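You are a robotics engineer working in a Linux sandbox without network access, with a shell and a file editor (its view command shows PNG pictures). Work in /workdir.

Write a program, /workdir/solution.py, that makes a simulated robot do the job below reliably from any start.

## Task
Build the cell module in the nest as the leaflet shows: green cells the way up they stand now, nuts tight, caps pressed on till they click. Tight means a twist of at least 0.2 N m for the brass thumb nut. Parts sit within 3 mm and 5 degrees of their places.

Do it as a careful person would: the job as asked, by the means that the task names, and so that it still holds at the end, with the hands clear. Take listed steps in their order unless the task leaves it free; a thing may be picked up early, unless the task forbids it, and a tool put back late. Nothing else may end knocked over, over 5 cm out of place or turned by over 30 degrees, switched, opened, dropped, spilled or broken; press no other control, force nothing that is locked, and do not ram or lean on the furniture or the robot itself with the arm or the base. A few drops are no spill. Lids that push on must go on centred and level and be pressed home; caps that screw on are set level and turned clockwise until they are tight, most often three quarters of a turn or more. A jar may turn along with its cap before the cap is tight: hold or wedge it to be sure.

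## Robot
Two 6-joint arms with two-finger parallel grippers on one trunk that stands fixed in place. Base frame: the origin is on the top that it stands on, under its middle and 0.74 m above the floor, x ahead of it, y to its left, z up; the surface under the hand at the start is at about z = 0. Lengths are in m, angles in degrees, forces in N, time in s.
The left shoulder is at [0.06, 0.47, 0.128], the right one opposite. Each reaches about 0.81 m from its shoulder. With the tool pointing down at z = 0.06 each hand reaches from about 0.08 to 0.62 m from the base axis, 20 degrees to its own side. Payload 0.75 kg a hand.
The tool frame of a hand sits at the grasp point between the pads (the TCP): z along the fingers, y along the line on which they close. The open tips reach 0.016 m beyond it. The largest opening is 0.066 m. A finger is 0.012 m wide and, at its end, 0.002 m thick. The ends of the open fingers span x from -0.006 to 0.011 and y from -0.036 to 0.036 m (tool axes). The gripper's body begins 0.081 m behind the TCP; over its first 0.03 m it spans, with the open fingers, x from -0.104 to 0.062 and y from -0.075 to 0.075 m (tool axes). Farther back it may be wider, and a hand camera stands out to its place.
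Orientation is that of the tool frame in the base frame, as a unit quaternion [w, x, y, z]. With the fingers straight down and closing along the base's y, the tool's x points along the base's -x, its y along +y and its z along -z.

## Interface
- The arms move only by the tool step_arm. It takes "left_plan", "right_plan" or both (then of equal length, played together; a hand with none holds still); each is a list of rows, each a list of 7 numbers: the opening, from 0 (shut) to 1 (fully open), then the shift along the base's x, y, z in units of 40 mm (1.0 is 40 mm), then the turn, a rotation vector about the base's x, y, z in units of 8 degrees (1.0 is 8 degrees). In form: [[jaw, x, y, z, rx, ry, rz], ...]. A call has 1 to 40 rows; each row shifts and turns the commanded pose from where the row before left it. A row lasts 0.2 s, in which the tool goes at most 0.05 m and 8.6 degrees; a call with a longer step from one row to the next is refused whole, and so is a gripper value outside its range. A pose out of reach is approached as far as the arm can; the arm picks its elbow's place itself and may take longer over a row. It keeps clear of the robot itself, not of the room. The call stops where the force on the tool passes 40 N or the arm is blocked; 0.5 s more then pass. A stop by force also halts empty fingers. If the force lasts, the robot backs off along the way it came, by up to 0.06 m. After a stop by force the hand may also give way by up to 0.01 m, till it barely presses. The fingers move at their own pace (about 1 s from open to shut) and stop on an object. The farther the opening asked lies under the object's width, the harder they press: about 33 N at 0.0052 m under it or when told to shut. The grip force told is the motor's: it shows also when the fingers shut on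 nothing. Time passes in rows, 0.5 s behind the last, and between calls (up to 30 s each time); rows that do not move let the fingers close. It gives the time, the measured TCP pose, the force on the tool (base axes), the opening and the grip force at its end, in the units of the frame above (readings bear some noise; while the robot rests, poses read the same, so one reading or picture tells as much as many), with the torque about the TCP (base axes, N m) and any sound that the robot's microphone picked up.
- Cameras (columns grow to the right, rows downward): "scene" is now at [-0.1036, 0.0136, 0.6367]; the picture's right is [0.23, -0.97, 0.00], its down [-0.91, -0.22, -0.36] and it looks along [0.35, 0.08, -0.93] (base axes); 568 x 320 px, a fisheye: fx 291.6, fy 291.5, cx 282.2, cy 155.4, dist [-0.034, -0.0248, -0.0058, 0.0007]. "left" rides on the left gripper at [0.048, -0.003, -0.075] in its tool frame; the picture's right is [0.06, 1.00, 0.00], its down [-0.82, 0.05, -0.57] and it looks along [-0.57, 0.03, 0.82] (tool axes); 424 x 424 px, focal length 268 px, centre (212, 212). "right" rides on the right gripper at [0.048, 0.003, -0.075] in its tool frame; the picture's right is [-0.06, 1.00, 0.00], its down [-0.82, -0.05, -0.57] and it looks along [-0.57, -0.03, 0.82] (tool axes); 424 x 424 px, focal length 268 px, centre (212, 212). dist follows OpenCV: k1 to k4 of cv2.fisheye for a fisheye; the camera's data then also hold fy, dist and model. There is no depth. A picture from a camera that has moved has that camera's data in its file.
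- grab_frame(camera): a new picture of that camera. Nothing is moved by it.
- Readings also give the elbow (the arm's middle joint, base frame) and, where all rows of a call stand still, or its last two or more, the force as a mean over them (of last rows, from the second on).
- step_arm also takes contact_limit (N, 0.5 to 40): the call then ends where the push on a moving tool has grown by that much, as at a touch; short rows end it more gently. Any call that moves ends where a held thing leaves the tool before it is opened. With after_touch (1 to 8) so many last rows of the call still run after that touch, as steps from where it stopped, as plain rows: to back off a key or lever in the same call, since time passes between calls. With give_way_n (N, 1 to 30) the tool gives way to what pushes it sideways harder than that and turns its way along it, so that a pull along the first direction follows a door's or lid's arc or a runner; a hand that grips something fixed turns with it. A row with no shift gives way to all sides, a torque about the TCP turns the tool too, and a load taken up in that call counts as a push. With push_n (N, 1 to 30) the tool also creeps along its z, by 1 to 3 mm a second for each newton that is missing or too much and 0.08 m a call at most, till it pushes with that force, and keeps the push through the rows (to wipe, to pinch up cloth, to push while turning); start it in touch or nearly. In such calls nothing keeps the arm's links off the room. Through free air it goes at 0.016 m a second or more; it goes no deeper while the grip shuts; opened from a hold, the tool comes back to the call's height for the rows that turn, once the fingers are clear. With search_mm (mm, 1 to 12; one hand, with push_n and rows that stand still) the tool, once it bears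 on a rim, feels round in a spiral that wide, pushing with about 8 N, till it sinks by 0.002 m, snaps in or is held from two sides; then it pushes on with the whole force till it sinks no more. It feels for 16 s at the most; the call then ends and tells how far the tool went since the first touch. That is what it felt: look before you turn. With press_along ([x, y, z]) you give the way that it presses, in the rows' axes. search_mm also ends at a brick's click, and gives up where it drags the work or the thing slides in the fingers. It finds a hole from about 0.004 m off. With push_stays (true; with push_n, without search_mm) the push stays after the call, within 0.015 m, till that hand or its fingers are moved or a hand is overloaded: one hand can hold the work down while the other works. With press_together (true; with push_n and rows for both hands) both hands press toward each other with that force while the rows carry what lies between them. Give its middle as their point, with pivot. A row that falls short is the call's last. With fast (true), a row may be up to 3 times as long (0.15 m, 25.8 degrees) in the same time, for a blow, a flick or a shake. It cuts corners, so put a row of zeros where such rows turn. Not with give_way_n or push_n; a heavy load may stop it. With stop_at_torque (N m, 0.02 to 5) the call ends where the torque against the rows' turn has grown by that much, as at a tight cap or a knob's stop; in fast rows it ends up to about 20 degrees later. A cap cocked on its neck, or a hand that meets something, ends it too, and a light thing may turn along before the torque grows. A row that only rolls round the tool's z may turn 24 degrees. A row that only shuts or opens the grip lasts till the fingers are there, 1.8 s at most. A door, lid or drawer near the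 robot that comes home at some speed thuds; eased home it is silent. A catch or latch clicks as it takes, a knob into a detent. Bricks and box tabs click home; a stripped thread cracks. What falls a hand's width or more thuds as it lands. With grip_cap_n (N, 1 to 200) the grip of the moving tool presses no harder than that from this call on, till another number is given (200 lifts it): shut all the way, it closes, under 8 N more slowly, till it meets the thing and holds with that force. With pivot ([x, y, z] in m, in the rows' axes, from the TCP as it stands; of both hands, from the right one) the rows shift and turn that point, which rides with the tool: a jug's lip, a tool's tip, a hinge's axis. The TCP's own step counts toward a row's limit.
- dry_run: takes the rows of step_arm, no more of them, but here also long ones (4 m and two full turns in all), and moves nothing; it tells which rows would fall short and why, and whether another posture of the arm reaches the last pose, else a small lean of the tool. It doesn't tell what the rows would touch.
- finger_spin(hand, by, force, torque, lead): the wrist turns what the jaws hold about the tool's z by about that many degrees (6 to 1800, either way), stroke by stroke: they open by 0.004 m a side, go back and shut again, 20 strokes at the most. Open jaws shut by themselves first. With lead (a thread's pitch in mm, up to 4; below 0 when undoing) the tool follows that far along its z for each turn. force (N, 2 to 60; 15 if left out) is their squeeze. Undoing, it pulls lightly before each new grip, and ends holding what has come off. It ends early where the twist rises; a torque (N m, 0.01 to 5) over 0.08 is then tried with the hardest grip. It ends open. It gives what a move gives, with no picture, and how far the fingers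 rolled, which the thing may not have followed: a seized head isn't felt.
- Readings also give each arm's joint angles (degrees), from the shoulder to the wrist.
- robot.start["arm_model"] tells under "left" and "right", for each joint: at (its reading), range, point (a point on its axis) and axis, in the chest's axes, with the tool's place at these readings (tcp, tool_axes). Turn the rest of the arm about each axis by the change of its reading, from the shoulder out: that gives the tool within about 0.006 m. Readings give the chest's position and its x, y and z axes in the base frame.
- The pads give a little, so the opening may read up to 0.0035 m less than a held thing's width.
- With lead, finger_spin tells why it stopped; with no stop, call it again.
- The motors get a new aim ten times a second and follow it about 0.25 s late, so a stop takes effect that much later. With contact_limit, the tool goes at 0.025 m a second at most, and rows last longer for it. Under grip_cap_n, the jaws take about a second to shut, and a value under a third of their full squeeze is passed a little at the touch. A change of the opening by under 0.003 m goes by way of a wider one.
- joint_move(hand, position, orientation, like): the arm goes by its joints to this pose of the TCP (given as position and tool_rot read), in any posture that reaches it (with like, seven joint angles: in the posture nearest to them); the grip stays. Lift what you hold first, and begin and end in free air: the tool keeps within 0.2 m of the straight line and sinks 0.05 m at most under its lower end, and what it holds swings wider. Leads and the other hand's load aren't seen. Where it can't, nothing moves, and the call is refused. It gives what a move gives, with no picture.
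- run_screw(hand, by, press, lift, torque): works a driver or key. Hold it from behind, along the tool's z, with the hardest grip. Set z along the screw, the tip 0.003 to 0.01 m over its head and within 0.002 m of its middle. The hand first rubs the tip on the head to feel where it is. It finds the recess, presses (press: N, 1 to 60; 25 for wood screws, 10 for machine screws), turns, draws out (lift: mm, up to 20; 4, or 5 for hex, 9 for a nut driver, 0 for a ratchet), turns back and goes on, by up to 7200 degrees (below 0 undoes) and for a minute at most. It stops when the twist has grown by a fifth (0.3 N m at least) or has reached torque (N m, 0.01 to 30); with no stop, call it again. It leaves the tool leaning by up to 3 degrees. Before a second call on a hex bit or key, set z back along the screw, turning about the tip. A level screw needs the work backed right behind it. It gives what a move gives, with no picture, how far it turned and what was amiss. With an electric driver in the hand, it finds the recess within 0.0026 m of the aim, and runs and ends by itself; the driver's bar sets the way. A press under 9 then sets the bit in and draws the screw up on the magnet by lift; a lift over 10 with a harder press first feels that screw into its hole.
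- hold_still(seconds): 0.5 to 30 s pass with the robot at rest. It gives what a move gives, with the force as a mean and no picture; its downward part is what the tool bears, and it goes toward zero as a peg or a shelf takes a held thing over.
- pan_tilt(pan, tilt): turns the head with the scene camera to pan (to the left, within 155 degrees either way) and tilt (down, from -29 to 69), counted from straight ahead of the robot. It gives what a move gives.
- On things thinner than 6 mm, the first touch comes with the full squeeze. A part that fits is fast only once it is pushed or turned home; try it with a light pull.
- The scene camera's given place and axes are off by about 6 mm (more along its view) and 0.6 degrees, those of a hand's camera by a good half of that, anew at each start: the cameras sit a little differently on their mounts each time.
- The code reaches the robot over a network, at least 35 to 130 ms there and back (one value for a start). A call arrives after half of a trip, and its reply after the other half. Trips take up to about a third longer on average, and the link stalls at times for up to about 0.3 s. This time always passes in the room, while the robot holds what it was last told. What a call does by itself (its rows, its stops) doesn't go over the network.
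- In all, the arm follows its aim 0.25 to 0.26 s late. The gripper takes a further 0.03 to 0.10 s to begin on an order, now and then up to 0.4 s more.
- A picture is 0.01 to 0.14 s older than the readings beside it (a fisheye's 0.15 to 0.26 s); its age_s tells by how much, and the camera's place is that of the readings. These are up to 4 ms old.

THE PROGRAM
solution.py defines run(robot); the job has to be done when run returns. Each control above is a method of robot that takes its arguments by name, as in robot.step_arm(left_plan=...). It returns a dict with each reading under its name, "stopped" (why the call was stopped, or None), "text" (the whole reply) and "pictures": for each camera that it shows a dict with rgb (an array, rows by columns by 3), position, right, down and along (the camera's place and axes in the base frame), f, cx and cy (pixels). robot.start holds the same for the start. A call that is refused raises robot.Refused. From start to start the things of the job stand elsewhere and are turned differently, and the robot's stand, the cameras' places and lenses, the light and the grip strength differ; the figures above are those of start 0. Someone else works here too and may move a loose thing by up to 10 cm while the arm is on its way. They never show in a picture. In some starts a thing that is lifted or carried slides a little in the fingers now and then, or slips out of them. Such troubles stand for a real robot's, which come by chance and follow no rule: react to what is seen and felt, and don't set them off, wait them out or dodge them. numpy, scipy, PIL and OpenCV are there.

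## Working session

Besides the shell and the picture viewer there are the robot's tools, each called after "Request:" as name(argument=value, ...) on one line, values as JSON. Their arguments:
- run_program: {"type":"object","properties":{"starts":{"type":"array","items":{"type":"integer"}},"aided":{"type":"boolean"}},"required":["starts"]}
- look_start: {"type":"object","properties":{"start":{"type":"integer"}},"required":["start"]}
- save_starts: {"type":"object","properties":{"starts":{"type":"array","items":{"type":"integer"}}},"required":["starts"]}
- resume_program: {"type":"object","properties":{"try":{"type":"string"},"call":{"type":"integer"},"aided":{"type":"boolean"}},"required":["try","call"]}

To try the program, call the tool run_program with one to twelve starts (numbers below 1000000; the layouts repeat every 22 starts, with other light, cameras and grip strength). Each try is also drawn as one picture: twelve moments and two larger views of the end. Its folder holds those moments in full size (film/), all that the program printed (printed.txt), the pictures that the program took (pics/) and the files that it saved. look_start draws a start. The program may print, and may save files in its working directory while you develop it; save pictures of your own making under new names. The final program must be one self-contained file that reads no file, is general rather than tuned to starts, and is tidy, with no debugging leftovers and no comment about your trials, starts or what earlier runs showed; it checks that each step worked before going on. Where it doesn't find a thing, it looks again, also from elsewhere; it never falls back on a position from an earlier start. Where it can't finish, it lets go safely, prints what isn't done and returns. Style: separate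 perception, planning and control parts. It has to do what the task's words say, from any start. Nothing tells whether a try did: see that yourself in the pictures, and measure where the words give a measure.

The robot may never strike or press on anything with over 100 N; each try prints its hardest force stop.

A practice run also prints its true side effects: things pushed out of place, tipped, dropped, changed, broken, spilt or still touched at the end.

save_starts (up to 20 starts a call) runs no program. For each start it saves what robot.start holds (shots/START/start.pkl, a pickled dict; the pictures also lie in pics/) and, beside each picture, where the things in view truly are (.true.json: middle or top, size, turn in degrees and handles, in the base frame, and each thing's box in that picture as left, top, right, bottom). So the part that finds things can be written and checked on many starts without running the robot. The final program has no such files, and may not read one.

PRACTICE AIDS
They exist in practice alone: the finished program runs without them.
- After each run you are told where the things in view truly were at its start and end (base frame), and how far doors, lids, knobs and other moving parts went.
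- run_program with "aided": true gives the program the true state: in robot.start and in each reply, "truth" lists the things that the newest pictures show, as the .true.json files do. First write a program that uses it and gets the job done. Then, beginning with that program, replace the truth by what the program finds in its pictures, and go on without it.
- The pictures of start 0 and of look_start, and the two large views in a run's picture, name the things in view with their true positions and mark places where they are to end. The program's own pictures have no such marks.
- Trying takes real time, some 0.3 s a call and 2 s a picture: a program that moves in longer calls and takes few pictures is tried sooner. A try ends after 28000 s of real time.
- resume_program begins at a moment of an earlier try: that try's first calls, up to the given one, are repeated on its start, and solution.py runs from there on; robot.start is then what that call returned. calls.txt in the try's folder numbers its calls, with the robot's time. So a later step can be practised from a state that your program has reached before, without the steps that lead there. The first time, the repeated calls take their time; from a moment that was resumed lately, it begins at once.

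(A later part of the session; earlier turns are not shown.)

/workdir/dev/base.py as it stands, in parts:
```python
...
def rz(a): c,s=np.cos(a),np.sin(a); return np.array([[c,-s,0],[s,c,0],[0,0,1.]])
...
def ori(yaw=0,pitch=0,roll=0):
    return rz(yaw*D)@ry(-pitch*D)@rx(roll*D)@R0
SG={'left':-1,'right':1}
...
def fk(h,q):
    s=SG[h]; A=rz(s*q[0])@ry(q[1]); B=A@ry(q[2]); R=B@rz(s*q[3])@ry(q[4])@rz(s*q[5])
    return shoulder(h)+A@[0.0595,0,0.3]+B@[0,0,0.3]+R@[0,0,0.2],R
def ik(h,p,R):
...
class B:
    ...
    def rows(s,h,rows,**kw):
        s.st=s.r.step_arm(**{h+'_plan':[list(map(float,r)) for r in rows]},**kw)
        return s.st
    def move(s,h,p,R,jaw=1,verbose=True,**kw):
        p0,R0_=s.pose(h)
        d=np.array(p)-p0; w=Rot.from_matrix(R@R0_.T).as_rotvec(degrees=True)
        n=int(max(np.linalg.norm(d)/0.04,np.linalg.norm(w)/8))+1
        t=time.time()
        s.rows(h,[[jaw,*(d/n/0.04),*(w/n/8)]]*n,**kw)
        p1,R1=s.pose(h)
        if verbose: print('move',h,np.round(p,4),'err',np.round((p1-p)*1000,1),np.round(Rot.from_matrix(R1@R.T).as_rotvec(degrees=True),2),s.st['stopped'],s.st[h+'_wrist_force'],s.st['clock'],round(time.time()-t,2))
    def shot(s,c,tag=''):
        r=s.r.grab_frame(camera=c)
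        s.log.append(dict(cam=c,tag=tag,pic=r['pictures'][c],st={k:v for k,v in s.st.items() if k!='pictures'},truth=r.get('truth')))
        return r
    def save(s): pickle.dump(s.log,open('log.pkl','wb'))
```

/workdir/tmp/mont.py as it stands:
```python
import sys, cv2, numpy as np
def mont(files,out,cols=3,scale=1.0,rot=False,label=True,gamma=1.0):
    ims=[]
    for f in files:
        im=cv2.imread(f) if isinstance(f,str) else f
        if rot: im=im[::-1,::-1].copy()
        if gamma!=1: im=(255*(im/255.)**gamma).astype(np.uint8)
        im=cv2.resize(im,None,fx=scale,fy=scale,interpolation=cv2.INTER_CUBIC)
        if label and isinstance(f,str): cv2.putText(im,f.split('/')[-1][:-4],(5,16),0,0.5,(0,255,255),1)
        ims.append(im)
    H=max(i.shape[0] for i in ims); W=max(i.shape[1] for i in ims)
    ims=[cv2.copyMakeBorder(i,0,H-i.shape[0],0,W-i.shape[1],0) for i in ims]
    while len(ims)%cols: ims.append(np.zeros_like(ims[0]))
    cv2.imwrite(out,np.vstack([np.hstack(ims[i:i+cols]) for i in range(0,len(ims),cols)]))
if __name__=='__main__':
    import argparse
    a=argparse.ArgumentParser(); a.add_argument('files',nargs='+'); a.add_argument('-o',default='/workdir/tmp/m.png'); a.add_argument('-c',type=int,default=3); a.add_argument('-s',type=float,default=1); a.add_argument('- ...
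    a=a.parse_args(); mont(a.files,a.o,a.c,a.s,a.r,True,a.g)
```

View /workdir/tmp/m.png

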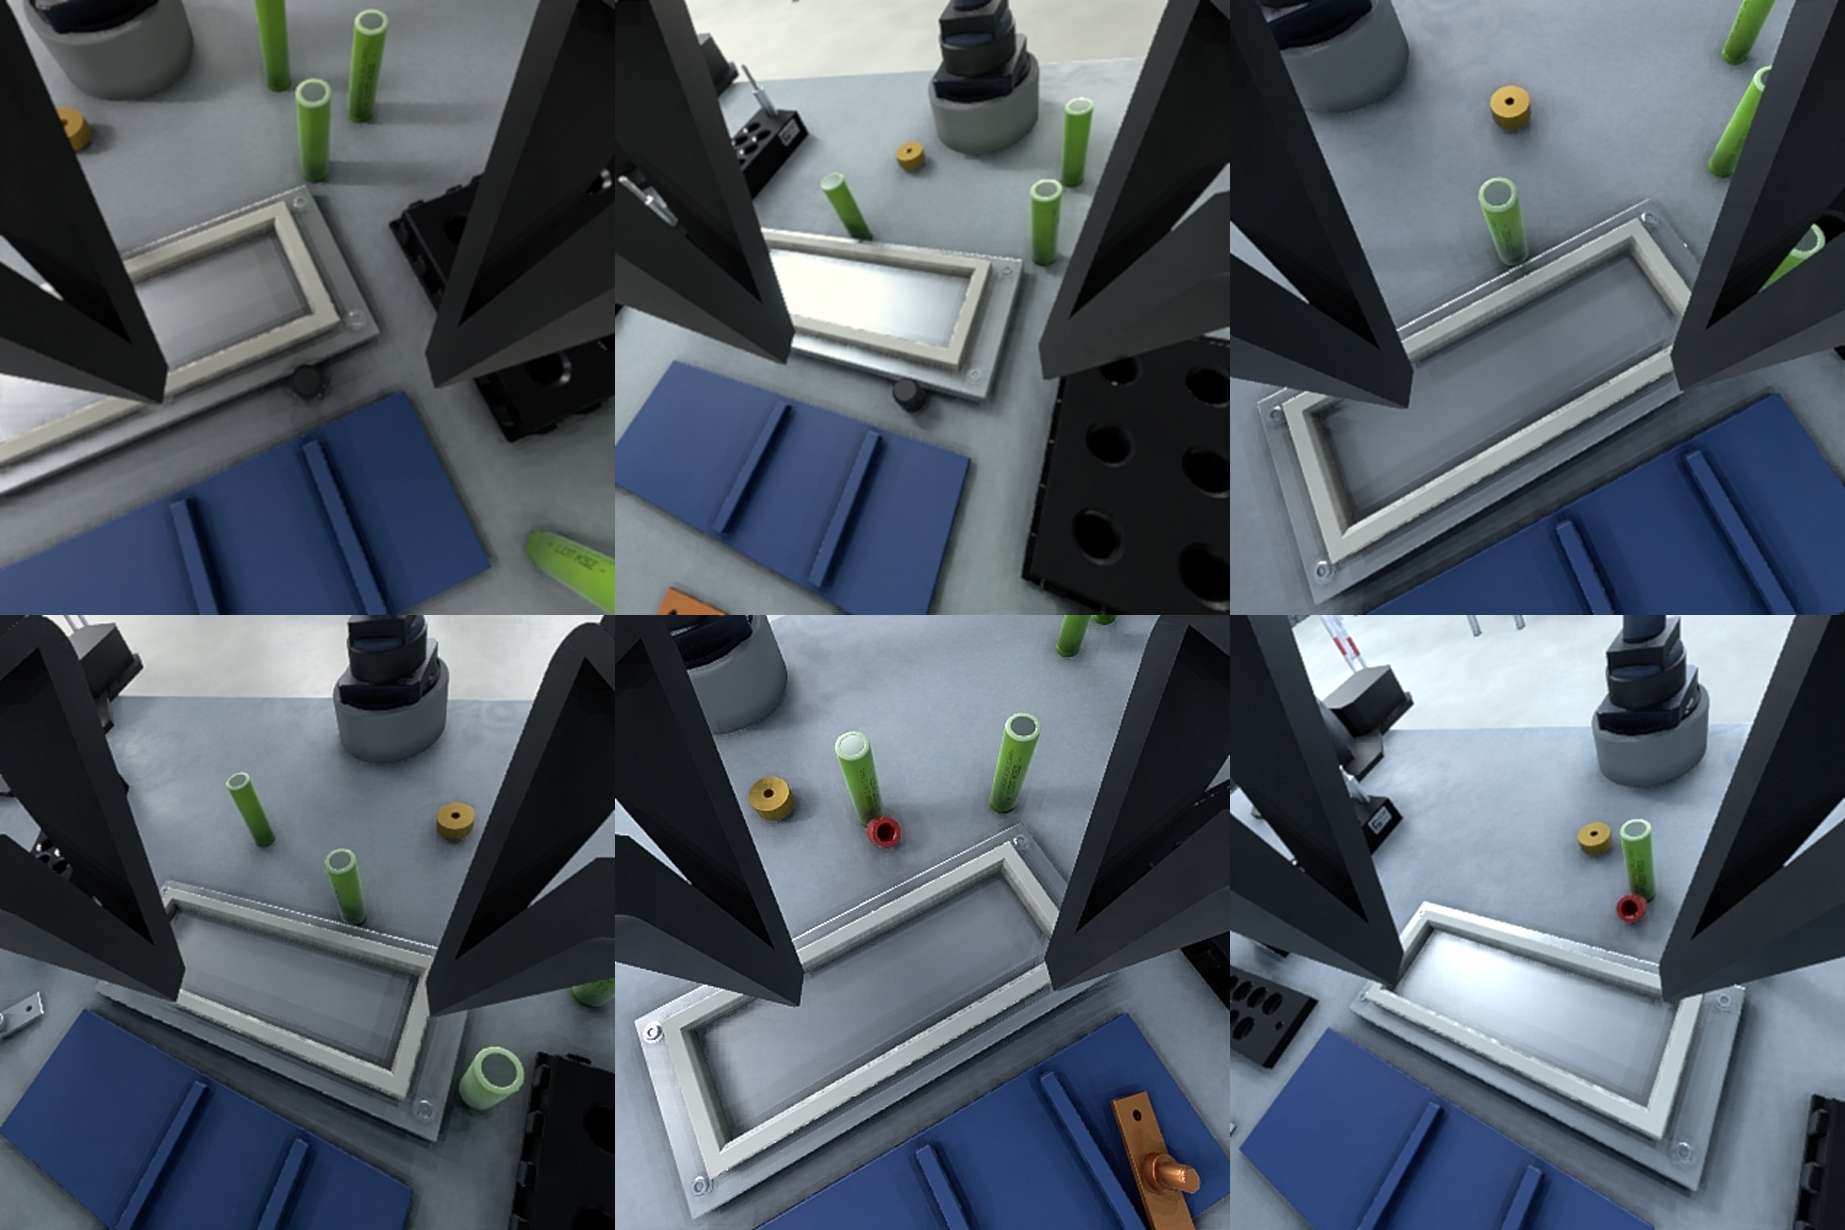

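```bash
cd /workdir && cat > dev/ba1.py <<'EOF'
import sys; sys.path.insert(0,'/workdir/dev')
from base import *
import cv2
from scipy.optimize import least_squares
from scipy import ndimage as ni
def camRp(pic):
    R=np.array([pic['right'],pic['down'],pic['along']]).T
    u,_,v=np.linalg.svd(R); return u@v,np.array(pic['position'])
def proj(R,p,P,f=267.6,c=(211.5,211.5)):
    X=(P-p)@R; return X[...,:2]/X[...,2:]*f+c
def cell_tops(rgb):
    im=cv2.GaussianBlur(rgb.astype(np.float32),(0,0),0.6)
    g=im[...,1]-(im[...,0]+im[...,2])/2
    g=g-np.median(g)
    m=g>12
    filled=ni.binary_fill_holes(m)
    lab,n=ni.label(filled&~m)
    out=[]
    for i,sl in enumerate(ni.find_objects(lab)):
        ys,xs=np.nonzero(lab[sl]==i+1)
        if len(ys)<12: continue
        C=np.cov(xs,ys); ar=4*np.pi*np.sqrt(max(np.linalg.det(C),1e-9))
        if abs(len(ys)/ar-1)>0.1: continue
        out.append([xs.mean()+sl[1].start,ys.mean()+sl[0].start,len(ys)])
    return np.array(out).reshape(-1,3)
def load(run):
    L=pickle.load(open(f'/workdir/runs/{run}/log.pkl','rb'))
    cells={tuple(t['centre']) for l in L for t in l['truth'] if 'green' in t['name'] and t['tilt']==0}
    cells=np.array(sorted(cells)); cells[:,2]+=0.032
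    return L,cells
def init(L,cells):
    obs=[];poses=[]
    for i,l in enumerate(L):
        R,p=camRp(l['pic']); d=cell_tops(l['pic']['rgb'])
        X=(cells-p)@R; uv=proj(R,p,cells); ok=(X[:,2]>0.05)&(np.abs(uv-212).max(1)<260)
        best=(0,None)
        for a in np.nonzero(ok)[0]:
            for b in range(len(d)):
                if np.linalg.norm(uv[a]-d[b,:2])>50: continue
                r1=X[a]/np.linalg.norm(X[a]); r2=np.array([*(d[b,:2]-211.5)/267.6,1]); r2/=np.linalg.norm(r2)
                for roll in np.arange(-6,7,2)*D:
                    Rc=R@(Rot.from_rotvec(roll*r2)*Rot.from_rotvec(np.cross(r1,r2))).as_matrix().T
                    u2=proj(Rc,p,cells); dd=np.linalg.norm(u2[:,None]-d[None,:,:2],axis=2); dd[~ok]=99
                    sc=np.exp(-dd.min(0)**2/2/8**2).sum()-0.01*abs(roll/D)-0.005*np.linalg.norm(uv[a]-d[b,:2])
                    if sc>best[0]: best=(sc,Rc,dd)
        if best[1] is None: poses.append((R,p)); continue
        poses.append((best[1],p))
        for b in range(len(d)):
            a=best[2][:,b].argmin()
            if best[2][a,b]<16: obs.append((i,a,*d[b,:2]))
    return poses,np.array(obs)
if __name__=='__main__':
  for run in ('004_start5','004_start6','004_start14'):
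    L,cells=load(run)
    poses,obs=init(L,cells)
    print(run,len(obs),np.bincount(obs[:,0].astype(int),minlength=len(L)))
    pickle.dump((poses,obs),open(f'/workdir/tmp/init_{run}.pkl','wb'))
    for h in ('right','left'):
        idx=[i for i,l in enumerate(L) if l['cam']==h]
        o=obs[np.isin(obs[:,0],idx)]
        Q={i:ik_any(h,L[i]) if False else np.radians(np.array(L[i]['st'][h+'_joint angles'])[[0,1,3,4,5,6]]) for i in idx}
        def cams(x):
            out={}
            for i in idx:
                Rr,pr=camRp(L[i]['pic']); p0,Rt0=fk(h,Q[i]); p1,Rt1=fk(h,Q[i]+x[:6]*D)
                Rc=Rt0.T@Rr; pc=Rt0.T@(pr-p0)
                out[i]=(Rt1@Rot.from_rotvec(x[9:12]*D).as_matrix()@Rc,p1+Rt1@(pc+x[6:9]*1e-3))
            return out
        def res(x):
            c=cams(x)
            r=[proj(*c[int(i)],cells[int(a)],f=267.6*(1+x[12]/100))-(u,v) for i,a,u,v in o]
            return np.r_[np.ravel(r),x[:6]/3,x[6:9]/3,x[9:12]/0.5,x[12]/2]
        s=least_squares(res,np.zeros(13),loss='soft_l1')
        print(h,s.x.round(2),'med res',np.median(np.abs(s.fun[:-13])))
        for i in idx[:8]:
            oo=o[o[:,0]==i]
            if len(oo)<4: continue
            Rr,pr=camRp(L[i]['pic'])
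            f=lambda x:np.r_[(proj(Rot.from_rotvec(x[:3]*D).as_matrix()@Rr,pr+x[3:]*1e-3,cells[oo[:,1].astype(int)])-oo[:,2:]).ravel(),x[3:]/20]
            t=least_squares(f,np.zeros(6),loss='soft_l1')
            print('  ',i,len(oo),t.x.round(1),np.abs(t.fun[:-3]).mean().round(2),(Q[i]/D).round(0))
EOF
python3 dev/ba1.py
```

```text
004_start5 82 [2 4 1 7 3 3 2 1 2 0 3 2 3 2 1 1 1 1 2 2 3 1 0 2 1 1 2 0 2 0 1 0 0 1 4 2 1 7 2 0 2 2 2 3]
right [ 0.05 -0.03 -0.57  0.56  0.38 -3.78 -3.57 -2.96  1.79 -0.22 -0.2  -0.02 -0.28] med res 0.3050633001054024
   1 4 [1.5 0.2 3.6 3.  0.6 2. ] 0.08 [ 54.  41.  35.  16. 114.   8.]
   3 7 [-1.1  0.2  3.3 -0.3  6.2  1.5] 0.25 [ 70.   8.  86. -21.  65. -92.]
left [ 0.07  0.15  0.05 -0.47 -0.09 -2.7   3.5  -2.33 -0.3  -0.05 -0.03  0.1  -0.33] med res 0.3530185038792979
004_start6 119 [4 3 4 4 3 2 1 2 2 1 3 1 4 2 1 2 2 2 3 3 3 3 2 2 2 2 3 0 5 4 5 1 3 3 4 3 1 4 5 3 4 3 3 2]
right [-1.7  -0.2  -0.05  2.15  2.47 -0.19 -5.09 -0.    1.59 -0.17  0.18 -0.02  0.3 ] med res 0.3260458919952214
   0 4 [-0.5  2.9 -0.7  6.7 -5.7  1.5] 0.1 [58.  2. 86. 15. 80. 48.]
   2 4 [-0.6  3.6 -1.1  4.  -2.3  2.9] 0.06 [ 49.  25.  70.  12.  89. -36.]
   3 4 [-1.5  2.6 -2.7  2.9 -9.1 -6.8] 0.13 [ 70.   8.  86. -22.  66. -91.]
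left [ 0.86  0.3  -0.06 -3.18  0.03  2.34 -1.39 -1.76 -1.78 -0.4  -0.19 -0.04 -1.27] med res 0.5471167784949955
   28 5 [ 2.7 -2.7  2.2  0.2 -7.3  2. ] 0.12 [ 59.  38.  35.  15. 117.  60.]
   29 4 [ 0.2 -3.4  1.6 -6.3 -1.8  6.1] 0.09 [ 75.  11.  74. -25.  84. -78.]
004_start14 56 [4 5 0 2 2 0 1 1 1 0 0 1 3 2 2 1 0 0 2 1 1 2 1 1 1 1 0 0 4 0 4 1 0 1 0 2 1 2 1 0 2 0 2 1]
right [-1.22 -0.44 -0.02  2.26  1.43  1.2   0.6   0.66 -0.33  0.05 -0.08  0.01  0.18] med res 0.24724962938276107
   0 4 [-0.   3.1 -1.6  3.5 -2.9  8.4] 0.17 [58.  2. 86. 15. 79. 48.]
   1 5 [-0.2  1.5 -1.8 -2.3 -3.6  7.3] 0.13 [ 55.  42.  34.  15. 116.   8.]
left [-0.6   0.2  -0.23  2.6  -1.35  2.59  1.6  -2.99  2.69 -0.16 -0.1   0.01 -0.47] med res 0.7533066944479074
   28 4 [-1.2  1.2  2.8 -5.9 -3.2 -8.4] 0.12 [ 59.  37.  38.  15. 116.  60.]
```

```bash
cd /workdir && cat > dev/e3.py <<'EOF'

def jm(b,h,p,R):
    q=ik(h,p,R); qq=[q[0],q[1],0,*q[2:]]; qu=Rot.from_matrix(R).as_quat()
    b.st=b.r.joint_move(hand=h,position=[float(x) for x in p],orientation=[float(x) for x in (qu[3],*qu[:3])],like=[float(x/D) for x in qq])
def run(robot):
    b=B(robot)
    T={t['name']:t for t in robot.start['truth']}
    rng=np.random.default_rng(2)
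    for h in SG: jm(b,h,[0.25,-0.42*SG[h],0.28],ori(0))
    b.st=robot.pan_tilt(pan=0,tilt=60); b.shot('scene','scene')
    def orbit(h,c,tag,n,d0,d1,zmin):
        yaws=np.linspace(-100,200,n)
        for y in yaws:
            for k in range(300):
                R=ori((y+rng.normal()*(5+k/3))*SG[h],rng.uniform(-30,15),rng.uniform(-15,15))
                along=R@[-0.574,0,0.818]; dist=rng.uniform(d0,d1)
                cam=c-dist*(along+R@[0.82,0,0.57]*rng.uniform(0.0,0.4))
                p=cam-R@[0.048,0,-0.075]
                q=ik(h,p,R)
                if q is None or q[2]<30*D or p[2]<zmin or p[0]>0.46 or np.hypot(p[0],p[1])<0.17 or (p[0]<0.2 and abs(p[1])>0.3): continue
                try:
                    jm(b,h,p+[0,0,0.05],R); b.move(h,p,R,verbose=False)
                except Exception as e: continue
                b.shot(h,tag); break
        jm(b,h,[0.25,-0.42*SG[h],0.28],ori(0))
    orbit('right',np.array([0.3,0,0]),'nest',5,0.25,0.35,0.14)
    orbit('right',np.array(T['black cell carrier']['centre']),'carrier',9,0.16,0.22,0.115)
    orbit('right',np.array(T['black top plate']['centre']),'plate',7,0.14,0.2,0.06)
    for n in ('aluminium busbar','copper busbar'):
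        c=np.array(T[n]['centre']); orbit('right' if c[1]<0 else 'left',c,n,6,0.12,0.16,0.06 if c[1]<-0.1 else 0.085)
    orbit('left',np.array([0.3,0,0]),'nest',5,0.25,0.35,0.14)
    for t in robot.start['truth']:
        if 'green' in t['name'] and t['tilt']>45: orbit('left',np.array(t['centre']),'lying',6,0.14,0.17,0.09)
    jm(b,'right',[0.42,-0.4,0.15],ori(0))
    for j in (1,0.8,0.6,0.4,0.27,0.1,0):
        b.rows('right',[[j,0,0,0,0,0,0]]*3); b.shot('right','jaw')
    b.save()
EOF
cat dev/base.py dev/e3.py > solution.py
```

```text
(no output)
```

Request:
run_program(starts=[4,9], aided=true)

```text
start 4: the program ran to its end; ended at 180 s after 177 calls; force stops 0; side effects: none; picture: runs/005_start4/film.png
truly, at the start (base frame, m): black cell carrier middle [0.206, -0.23, 0.042], turned 1.0 degrees; green battery cell middle [0.34, 0.413, 0.033], turned 32.0 degrees; green battery cell middle [0.453, 0.209, 0.033], turned 100.0 degrees; green battery cell middle [0.448, 0.289, 0.009], turned -91.0 degrees; green battery cell middle [0.389, 0.405, 0.033], turned 24.0 degrees; green battery cell middle [0.12, 0.196, 0.033], turned -83.0 degrees; green battery cell middle [0.483, 0.132, 0.033], turned 11.0 degrees; green battery cell middle [0.194, 0.258, 0.033], turned 134.0 degrees; green battery cell middle [0.381, 0.111, 0.015], turned 1.0 degrees; green battery cell middle [0.514, 0.307, 0.033], turned -51.0 degrees; green battery cell middle [0.22, 0.436, 0.033], turned 116.0 degrees; green battery cell middle [0.156, -0.049, 0.033], turned -162.0 degrees; green battery cell middle [0.499, 0.222, 0.033], turned -75.0 degrees; black top plate middle [0.439, -0.289, 0.009], turned -77.0 degrees; aluminium busbar middle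 [0.373, -0.063, 0.017], turned -88.0 degrees; copper busbar middle [0.227, 0.139, 0.02], turned 78.0 degrees
truly, at the end (base frame, m): black cell carrier middle [0.206, -0.23, 0.042], turned 1.0 degrees; green battery cell middle [0.34, 0.413, 0.033], turned 32.0 degrees; green battery cell middle [0.453, 0.209, 0.033], turned 100.0 degrees; green battery cell middle [0.448, 0.289, 0.009], turned -91.0 degrees; green battery cell middle [0.389, 0.405, 0.033], turned 24.0 degrees; green battery cell middle [0.12, 0.196, 0.033], turned -83.0 degrees; green battery cell middle [0.483, 0.132, 0.033], turned 11.0 degrees; green battery cell middle [0.194, 0.258, 0.033], turned 134.0 degrees; green battery cell middle [0.381, 0.111, 0.015], turned 1.0 degrees; green battery cell middle [0.514, 0.307, 0.033], turned -51.0 degrees; green battery cell middle [0.22, 0.436, 0.033], turned 116.0 degrees; green battery cell middle [0.156, -0.049, 0.033], turned -162.0 degrees; green battery cell middle [0.499, 0.222, 0.033], turned -75.0 degrees; black top plate middle [0.439, -0.289, 0.009], turned -77.0 degrees; aluminium busbar middle [0.373, -0.063, 0.017], turned -88.0 degrees; copper busbar middle [0.227, 0.139, 0.02], turned 78.0 degrees

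start 9: the program ran to its end; ended at 140 s after 139 calls; force stops 0; side effects: none; picture: runs/005_start9/film.png
truly, at the start (base frame, m): black cell carrier middle [0.218, -0.28, 0.042], turned -81.0 degrees; green battery cell middle [0.132, 0.276, 0.033], turned -153.0 degrees; green battery cell middle [0.283, 0.134, 0.033], turned -161.0 degrees; green battery cell middle [0.157, 0.136, 0.033], turned -174.0 degrees; green battery cell middle [0.492, 0.055, 0.033], turned 145.0 degrees; green battery cell middle [0.231, 0.256, 0.033], turned 108.0 degrees; green battery cell middle [0.565, 0.281, 0.033], turned -159.0 degrees; green battery cell middle [0.496, 0.263, 0.033], turned -110.0 degrees; green battery cell middle [0.173, 0.35, 0.033], turned -72.0 degrees; green battery cell middle [0.217, 0.298, 0.033], turned -7.0 degrees; green battery cell middle [0.549, 0.151, 0.033], turned 52.0 degrees; green battery cell middle [0.213, -0.026, 0.033], turned 29.0 degrees; green battery cell middle [0.209, -0.092, 0.033], turned 51.0 degrees; black top plate middle [0.446, -0.345, 0.009], turned 120.0 degrees; aluminium busbar middle [0.432, -0.178, 0.011], turned 9.0 degrees; copper busbar middle [0.458, 0.122, 0.016], turned 6.0 degrees
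truly, at the end (base frame, m): black cell carrier middle [0.218, -0.28, 0.042], turned -81.0 degrees; green battery cell middle [0.132, 0.276, 0.033], turned -153.0 degrees; green battery cell middle [0.283, 0.134, 0.033], turned -161.0 degrees; green battery cell middle [0.157, 0.136, 0.033], turned -174.0 degrees; green battery cell middle [0.492, 0.055, 0.033], turned 145.0 degrees; green battery cell middle [0.231, 0.256, 0.033], turned 108.0 degrees; green battery cell middle [0.565, 0.281, 0.033], turned -159.0 degrees; green battery cell middle [0.496, 0.263, 0.033], turned -110.0 degrees; green battery cell middle [0.173, 0.35, 0.033], turned -72.0 degrees; green battery cell middle [0.217, 0.298, 0.033], turned -7.0 degrees; green battery cell middle [0.549, 0.151, 0.033], turned 52.0 degrees; green battery cell middle [0.213, -0.026, 0.033], turned 29.0 degrees; green battery cell middle [0.209, -0.092, 0.033], turned 51.0 degrees; black top plate middle [0.446, -0.345, 0.009], turned 120.0 degrees; aluminium busbar middle [0.432, -0.178, 0.011], turned 9.0 degrees; copper busbar middle [0.458, 0.122, 0.016], turned 6.0 degrees
```

Request:
save_starts(starts=[22,23])

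```text
shots/22: start.pkl, pics/000_scene.true.json, pics/000_right.true.json, pics/000_left.true.json
shots/23: start.pkl, pics/000_scene.true.json, pics/000_right.true.json, pics/000_left.true.json
```

```bash
cd /workdir && cat > tmp/showlog.py <<'EOF'
import sys,pickle,cv2,numpy as np
sys.path.insert(0,'/workdir/tmp')
from mont import mont
run=sys.argv[1]; L=pickle.load(open(f'/workdir/runs/{run}/log.pkl','rb'))
sel=sys.argv[2].split(',')
idx=[i for i,l in enumerate(L) if l['tag'] in sel or str(i) in sel]
ims=[]
for i in idx:
    im=L[i]['pic']['rgb'][::-1,::-1,::-1].copy()
    im=(255*(im/255.)**float(sys.argv[5] if len(sys.argv)>5 else 1)).astype(np.uint8)
    cv2.putText(im,f"{i} {L[i]['tag']}",(5,16),0,0.5,(0,255,255),1); ims.append(im)
mont(ims,'/workdir/tmp/m.png',int(sys.argv[3]),float(sys.argv[4]))
EOF
python3 tmp/showlog.py 005_start4 carrier,plate 4 1.05 0.7
```

```text
(no output)
```

View /workdir/tmp/m.png

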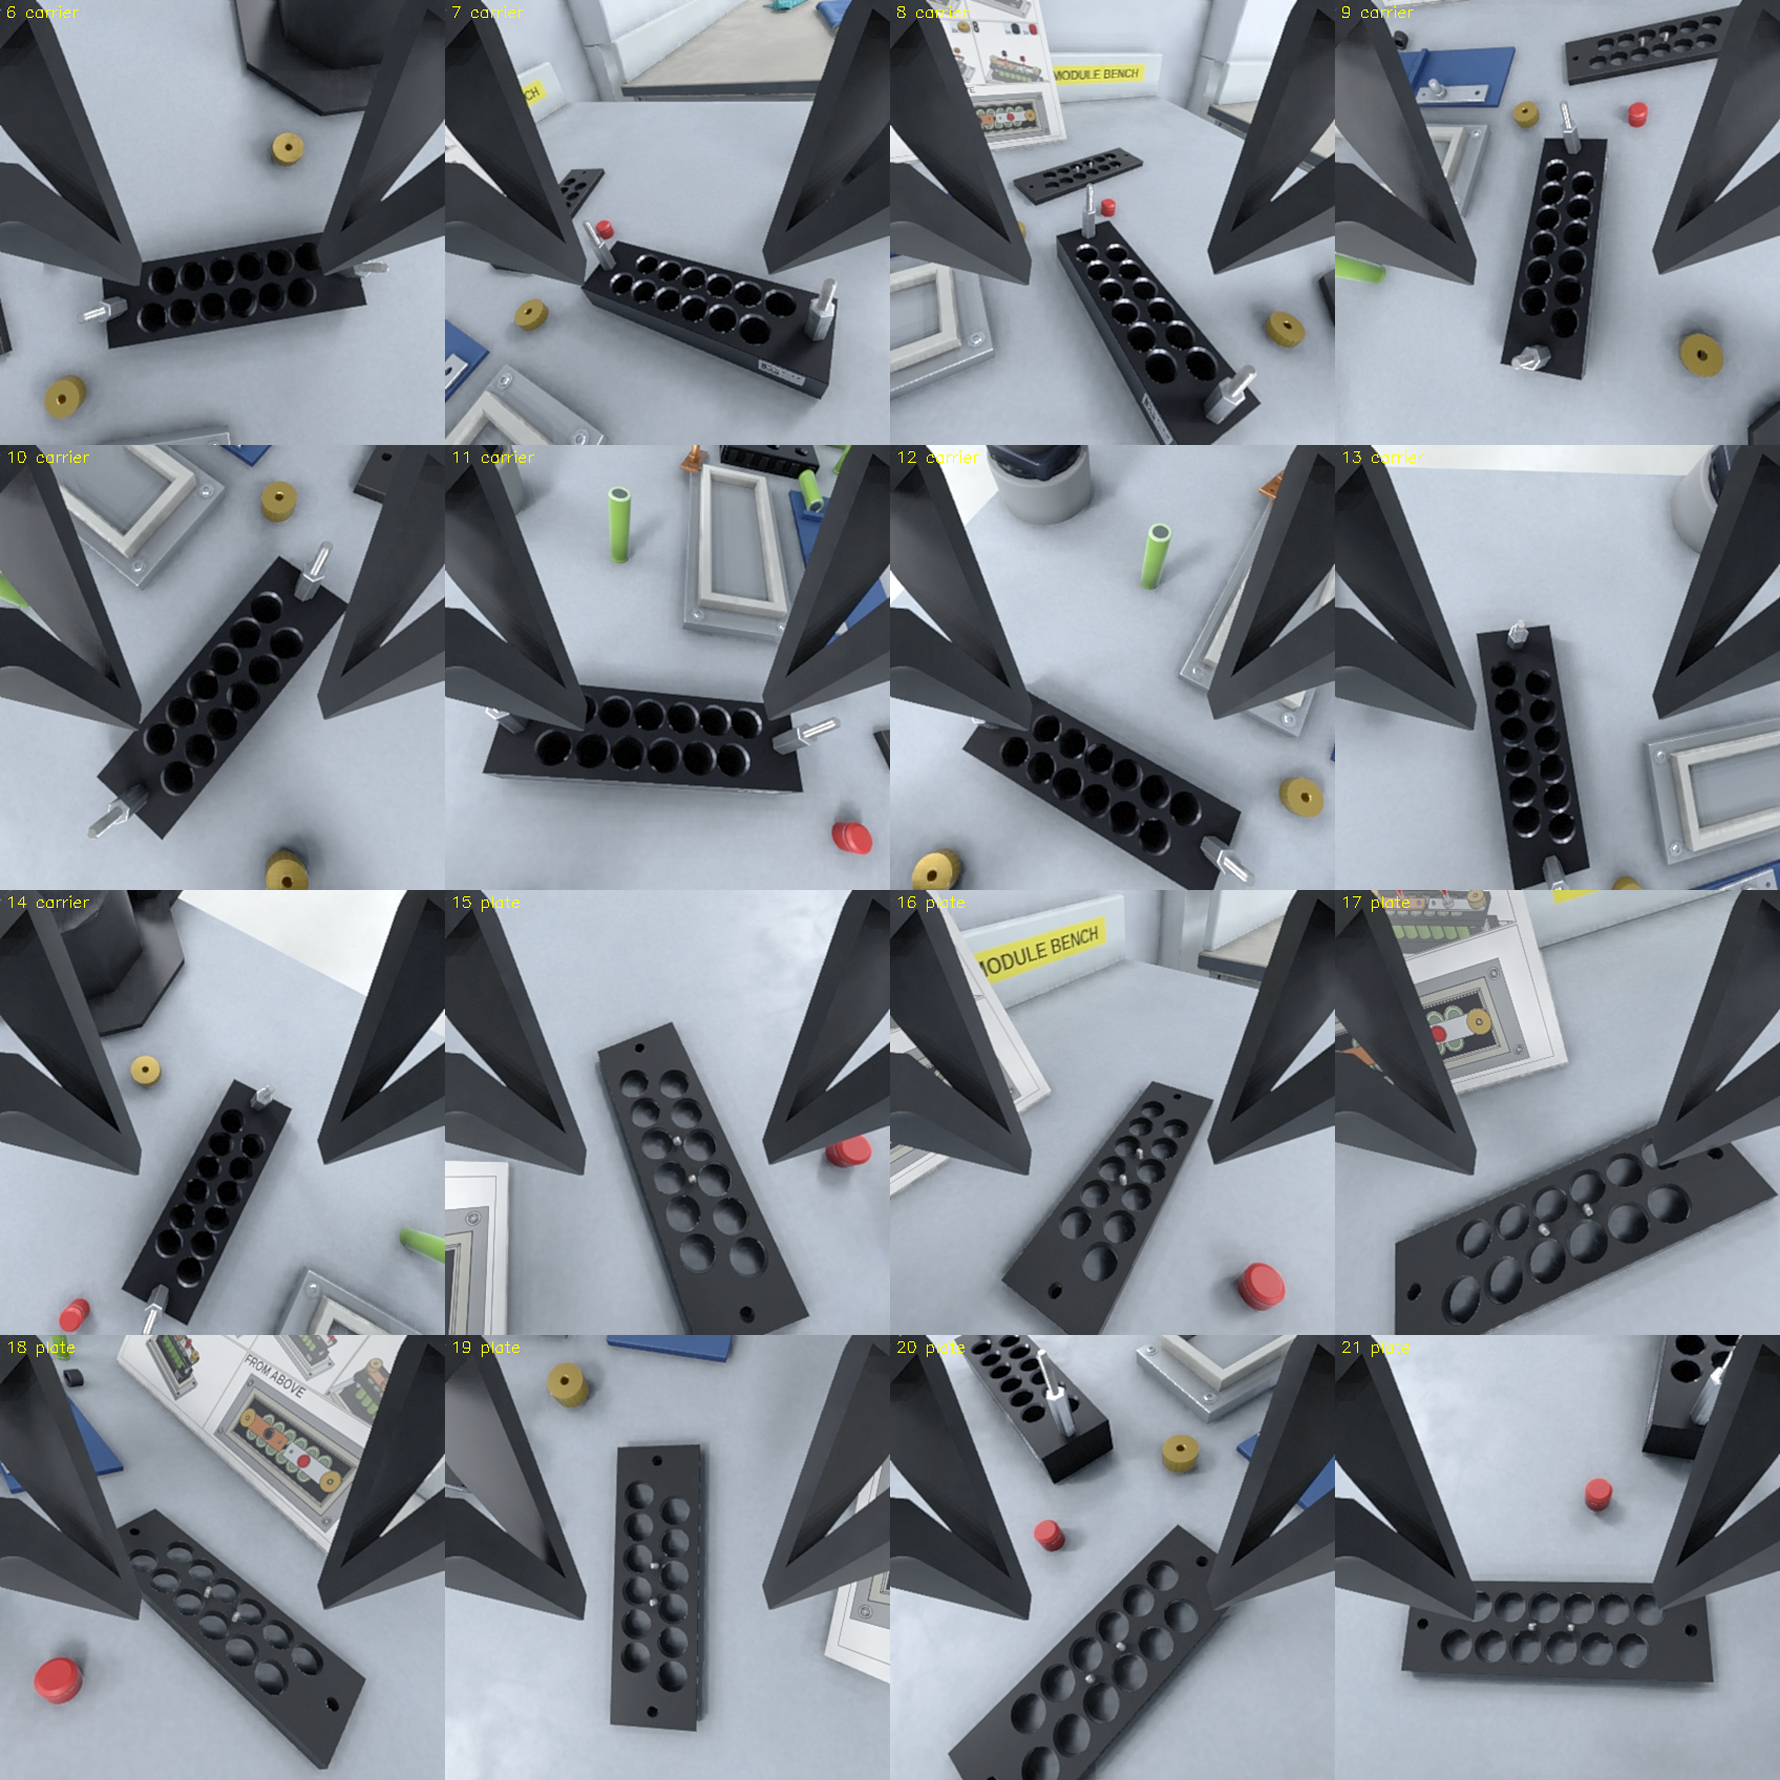

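```bash
cd /workdir && python3 - <<'EOF'
import pickle
L=pickle.load(open('runs/005_start4/log.pkl','rb'))
print([(i,l['tag']) for i,l in enumerate(L) if i>21])
print([l['st']['right_width'] for l in L if l['tag']=='jaw'])
EOF
python3 tmp/showlog.py 005_start4 22,25,29,31,39,41,43,46,48,51,55,57 4 1.0 0.8
```

```text
[(22, 'aluminium busbar'), (23, 'aluminium busbar'), (24, 'aluminium busbar'), (25, 'aluminium busbar'), (26, 'aluminium busbar'), (27, 'aluminium busbar'), (28, 'copper busbar'), (29, 'copper busbar'), (30, 'copper busbar'), (31, 'copper busbar'), (32, 'copper busbar'), (33, 'copper busbar'), (34, 'nest'), (35, 'nest'), (36, 'nest'), (37, 'nest'), (38, 'nest'), (39, 'lying'), (40, 'lying'), (41, 'lying'), (42, 'lying'), (43, 'lying'), (44, 'lying'), (45, 'lying'), (46, 'lying'), (47, 'lying'), (48, 'lying'), (49, 'lying'), (50, 'lying'), (51, 'jaw'), (52, 'jaw'), (53, 'jaw'), (54, 'jaw'), (55, 'jaw'), (56, 'jaw'), (57, 'jaw')]
[0.0657, 0.053, 0.0397, 0.0258, 0.0181, 0.006, 0.0003]
```

View /workdir/tmp/m.png

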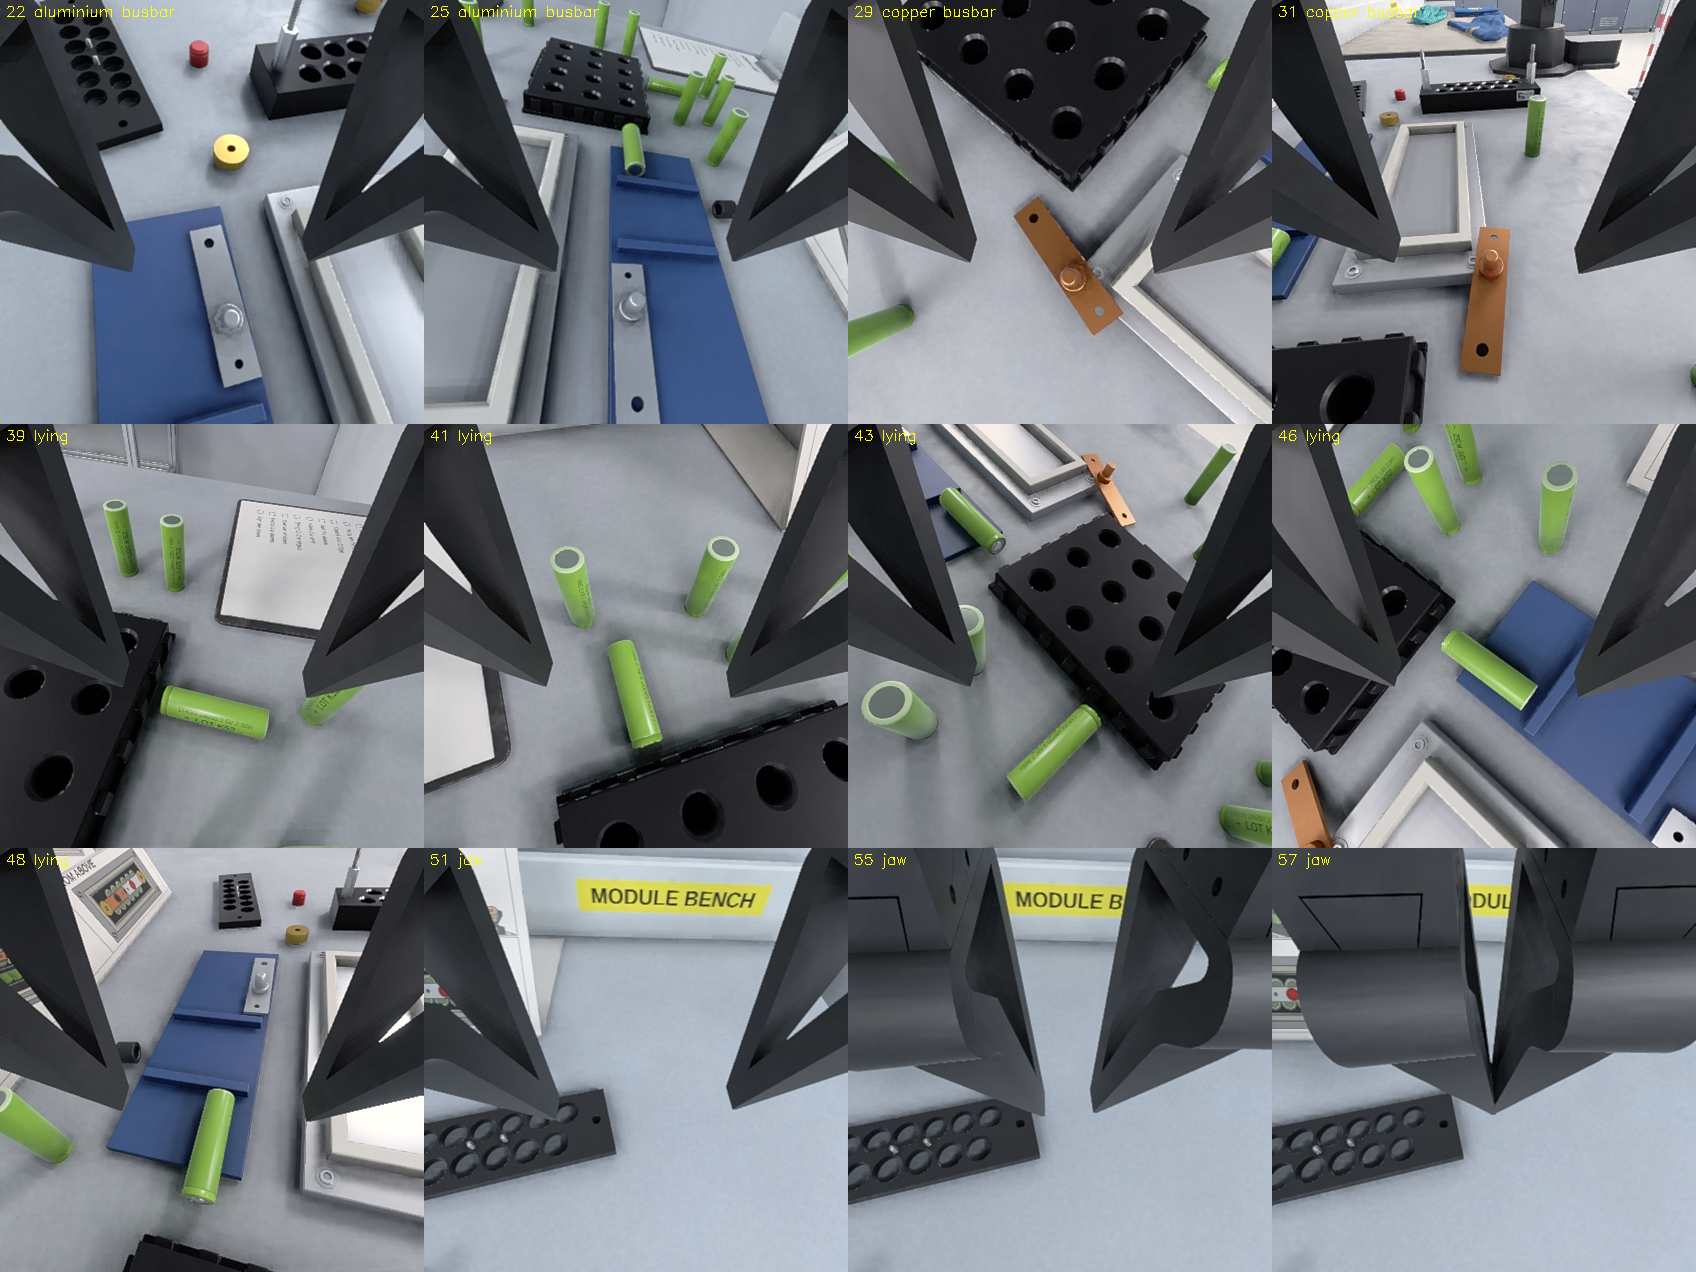

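```bash
cd /workdir && cat > dev/rect.py <<'EOF'
# offline: joint-offset calibration from cell tops, then top-down rectified views for measuring
import sys; sys.path.insert(0,'/workdir/dev')
from ba1 import *
def Qof(l):
    h=l['cam']; return np.radians(np.array(l['st'][h+'_joint angles'])[[0,1,3,4,5,6]])
def model_cam(l,x):
    h=l['cam']; q=Qof(l); Rr,pr=camRp(l['pic']); p0,Rt0=fk(h,q); p1,Rt1=fk(h,q+x[:6]*D)
    return (Rt1@Rot.from_rotvec(x[9:12]*D).as_matrix()@Rt0.T@Rr,p1+Rt1@(Rt0.T@(pr-p0)+x[6:9]*1e-3))
def calib(run):
    L,cells=load(run); L=[l for l in L if l['cam']!='scene' and l['tag']!='jaw']
    poses,obs=init(L,cells); X={}
    for h in SG:
        idx=[i for i,l in enumerate(L) if l['cam']==h]
        o=obs[np.isin(obs[:,0],idx)]
        def res(x):
            c={i:model_cam(L[i],x) for i in idx}
            r=[proj(*c[int(i)],cells[int(a)],f=267.6*(1+x[12]/100))-(u,v) for i,a,u,v in o]
            return np.r_[np.ravel(r),x[:6]/3,x[6:9]/3,x[9:12]/0.3,x[12]/0.5]
        s=least_squares(res,np.zeros(13),loss='soft_l1'); s=least_squares(res,s.x,loss='cauchy'); X[h]=s.x
        print(run,h,len(o),s.x.round(2),np.median(np.abs(s.fun[:-13])))
    return L,cells,X
def rectify(l,x,c,yaw,z,size,res=0.0004):
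    R,p=model_cam(l,x); u=np.arange(-size[0]/2,size[0]/2,res); v=np.arange(size[1]/2,-size[1]/2,-res)
    U,V=np.meshgrid(u,v); P=np.stack([U,V,0*U],-1)@rz(yaw*D).T+[c[0],c[1],z]
    uv=proj(R,p,P,267.6*(1+x[12]/100)).astype(np.float32)
    return cv2.remap(l['pic']['rgb'][...,::-1],uv[...,0],uv[...,1],cv2.INTER_CUBIC)
if __name__=='__main__':
    for run in ('004_start5','004_start6','004_start14','005_start4','005_start9'):
        L,cells,X=calib(run); pickle.dump(X,open(f'/workdir/tmp/X_{run}.pkl','wb'))
        if run=='004_start6':
            st=np.array([rectify(l,X[l['cam']],(0.33,0.08),-90,0.012,(0.5,0.3),0.0004) for l in L]).astype(np.float32)
            st[st.sum(-1)<130]=np.nan
            im=np.nan_to_num(np.nanpercentile(st[::2,::1,::1],50,axis=0)).astype(np.uint8) if False else np.nan_to_num(np.nanmedian(st[::3],axis=0)).astype(np.uint8)
            cv2.imwrite('/workdir/tmp/m.png',im)
EOF
python3 dev/rect.py 2>&1 | grep -v Warn
```

```text
  im=np.nan_to_num(np.nanpercentile(st[::2,::1,::1],50,axis=0)).astype(np.uint8) if False else np.nan_to_num(np.nanmedian(st[::3],axis=0)).astype(np.uint8)
004_start5 left 35 [ 0.06  0.16  0.03 -0.46 -0.09 -2.79  3.75 -2.43 -0.62 -0.06 -0.04  0.03 -0.16] 0.33886170841765306
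004_start5 right 47 [ 0.04 -0.04 -0.55  0.58  0.37 -3.81 -3.54 -2.92  1.52 -0.2  -0.17 -0.   -0.14] 0.28277897712069944
004_start6 left 64 [ 0.9   0.25 -0.09 -3.23  0.07  2.43 -0.81 -1.84 -2.71 -0.38 -0.14 -0.01 -0.59] 0.5703759975664298
004_start6 right 55 [-1.68 -0.1  -0.17  2.13  2.58 -0.17 -5.28 -0.04  1.79 -0.18  0.17 -0.    0.11] 0.30073848825934135
004_start14 left 25 [-0.51  0.09 -0.02  2.48 -1.61  2.54  2.17 -2.22  1.24  0.05 -0.11 -0.   -0.1 ] 0.5901712011611266
004_start14 right 31 [-1.21 -0.44 -0.01  2.26  1.42  1.21  0.39  0.64 -0.16  0.05 -0.07  0.    0.07] 0.25571769834346014
005_start4 left 24 [-1.01  0.47 -0.6   2.11  0.9   0.71 -0.39  0.77 -0.28  0.04 -0.45 -0.01 -0.01] 0.37248979642129143
005_start4 right 6 [ 0.95  0.17 -0.58 -1.46 -1.69 -1.34  0.84  2.2  -0.71 -0.   -0.17 -0.02 -0.17] 0.33661035718392895
005_start9 left 16 [ 1.51  0.54 -0.86 -3.79  0.11 -0.96 -5.02 -0.95  6.33  0.   -0.11  0.02 -0.18] 0.35625777704650297
005_start9 right 14 [ 0.25  0.07 -0.33 -1.68  0.53 -5.23 -3.13 -0.96  4.64 -0.07 -0.02 -0.01  0.14] 0.2301390698920045
```

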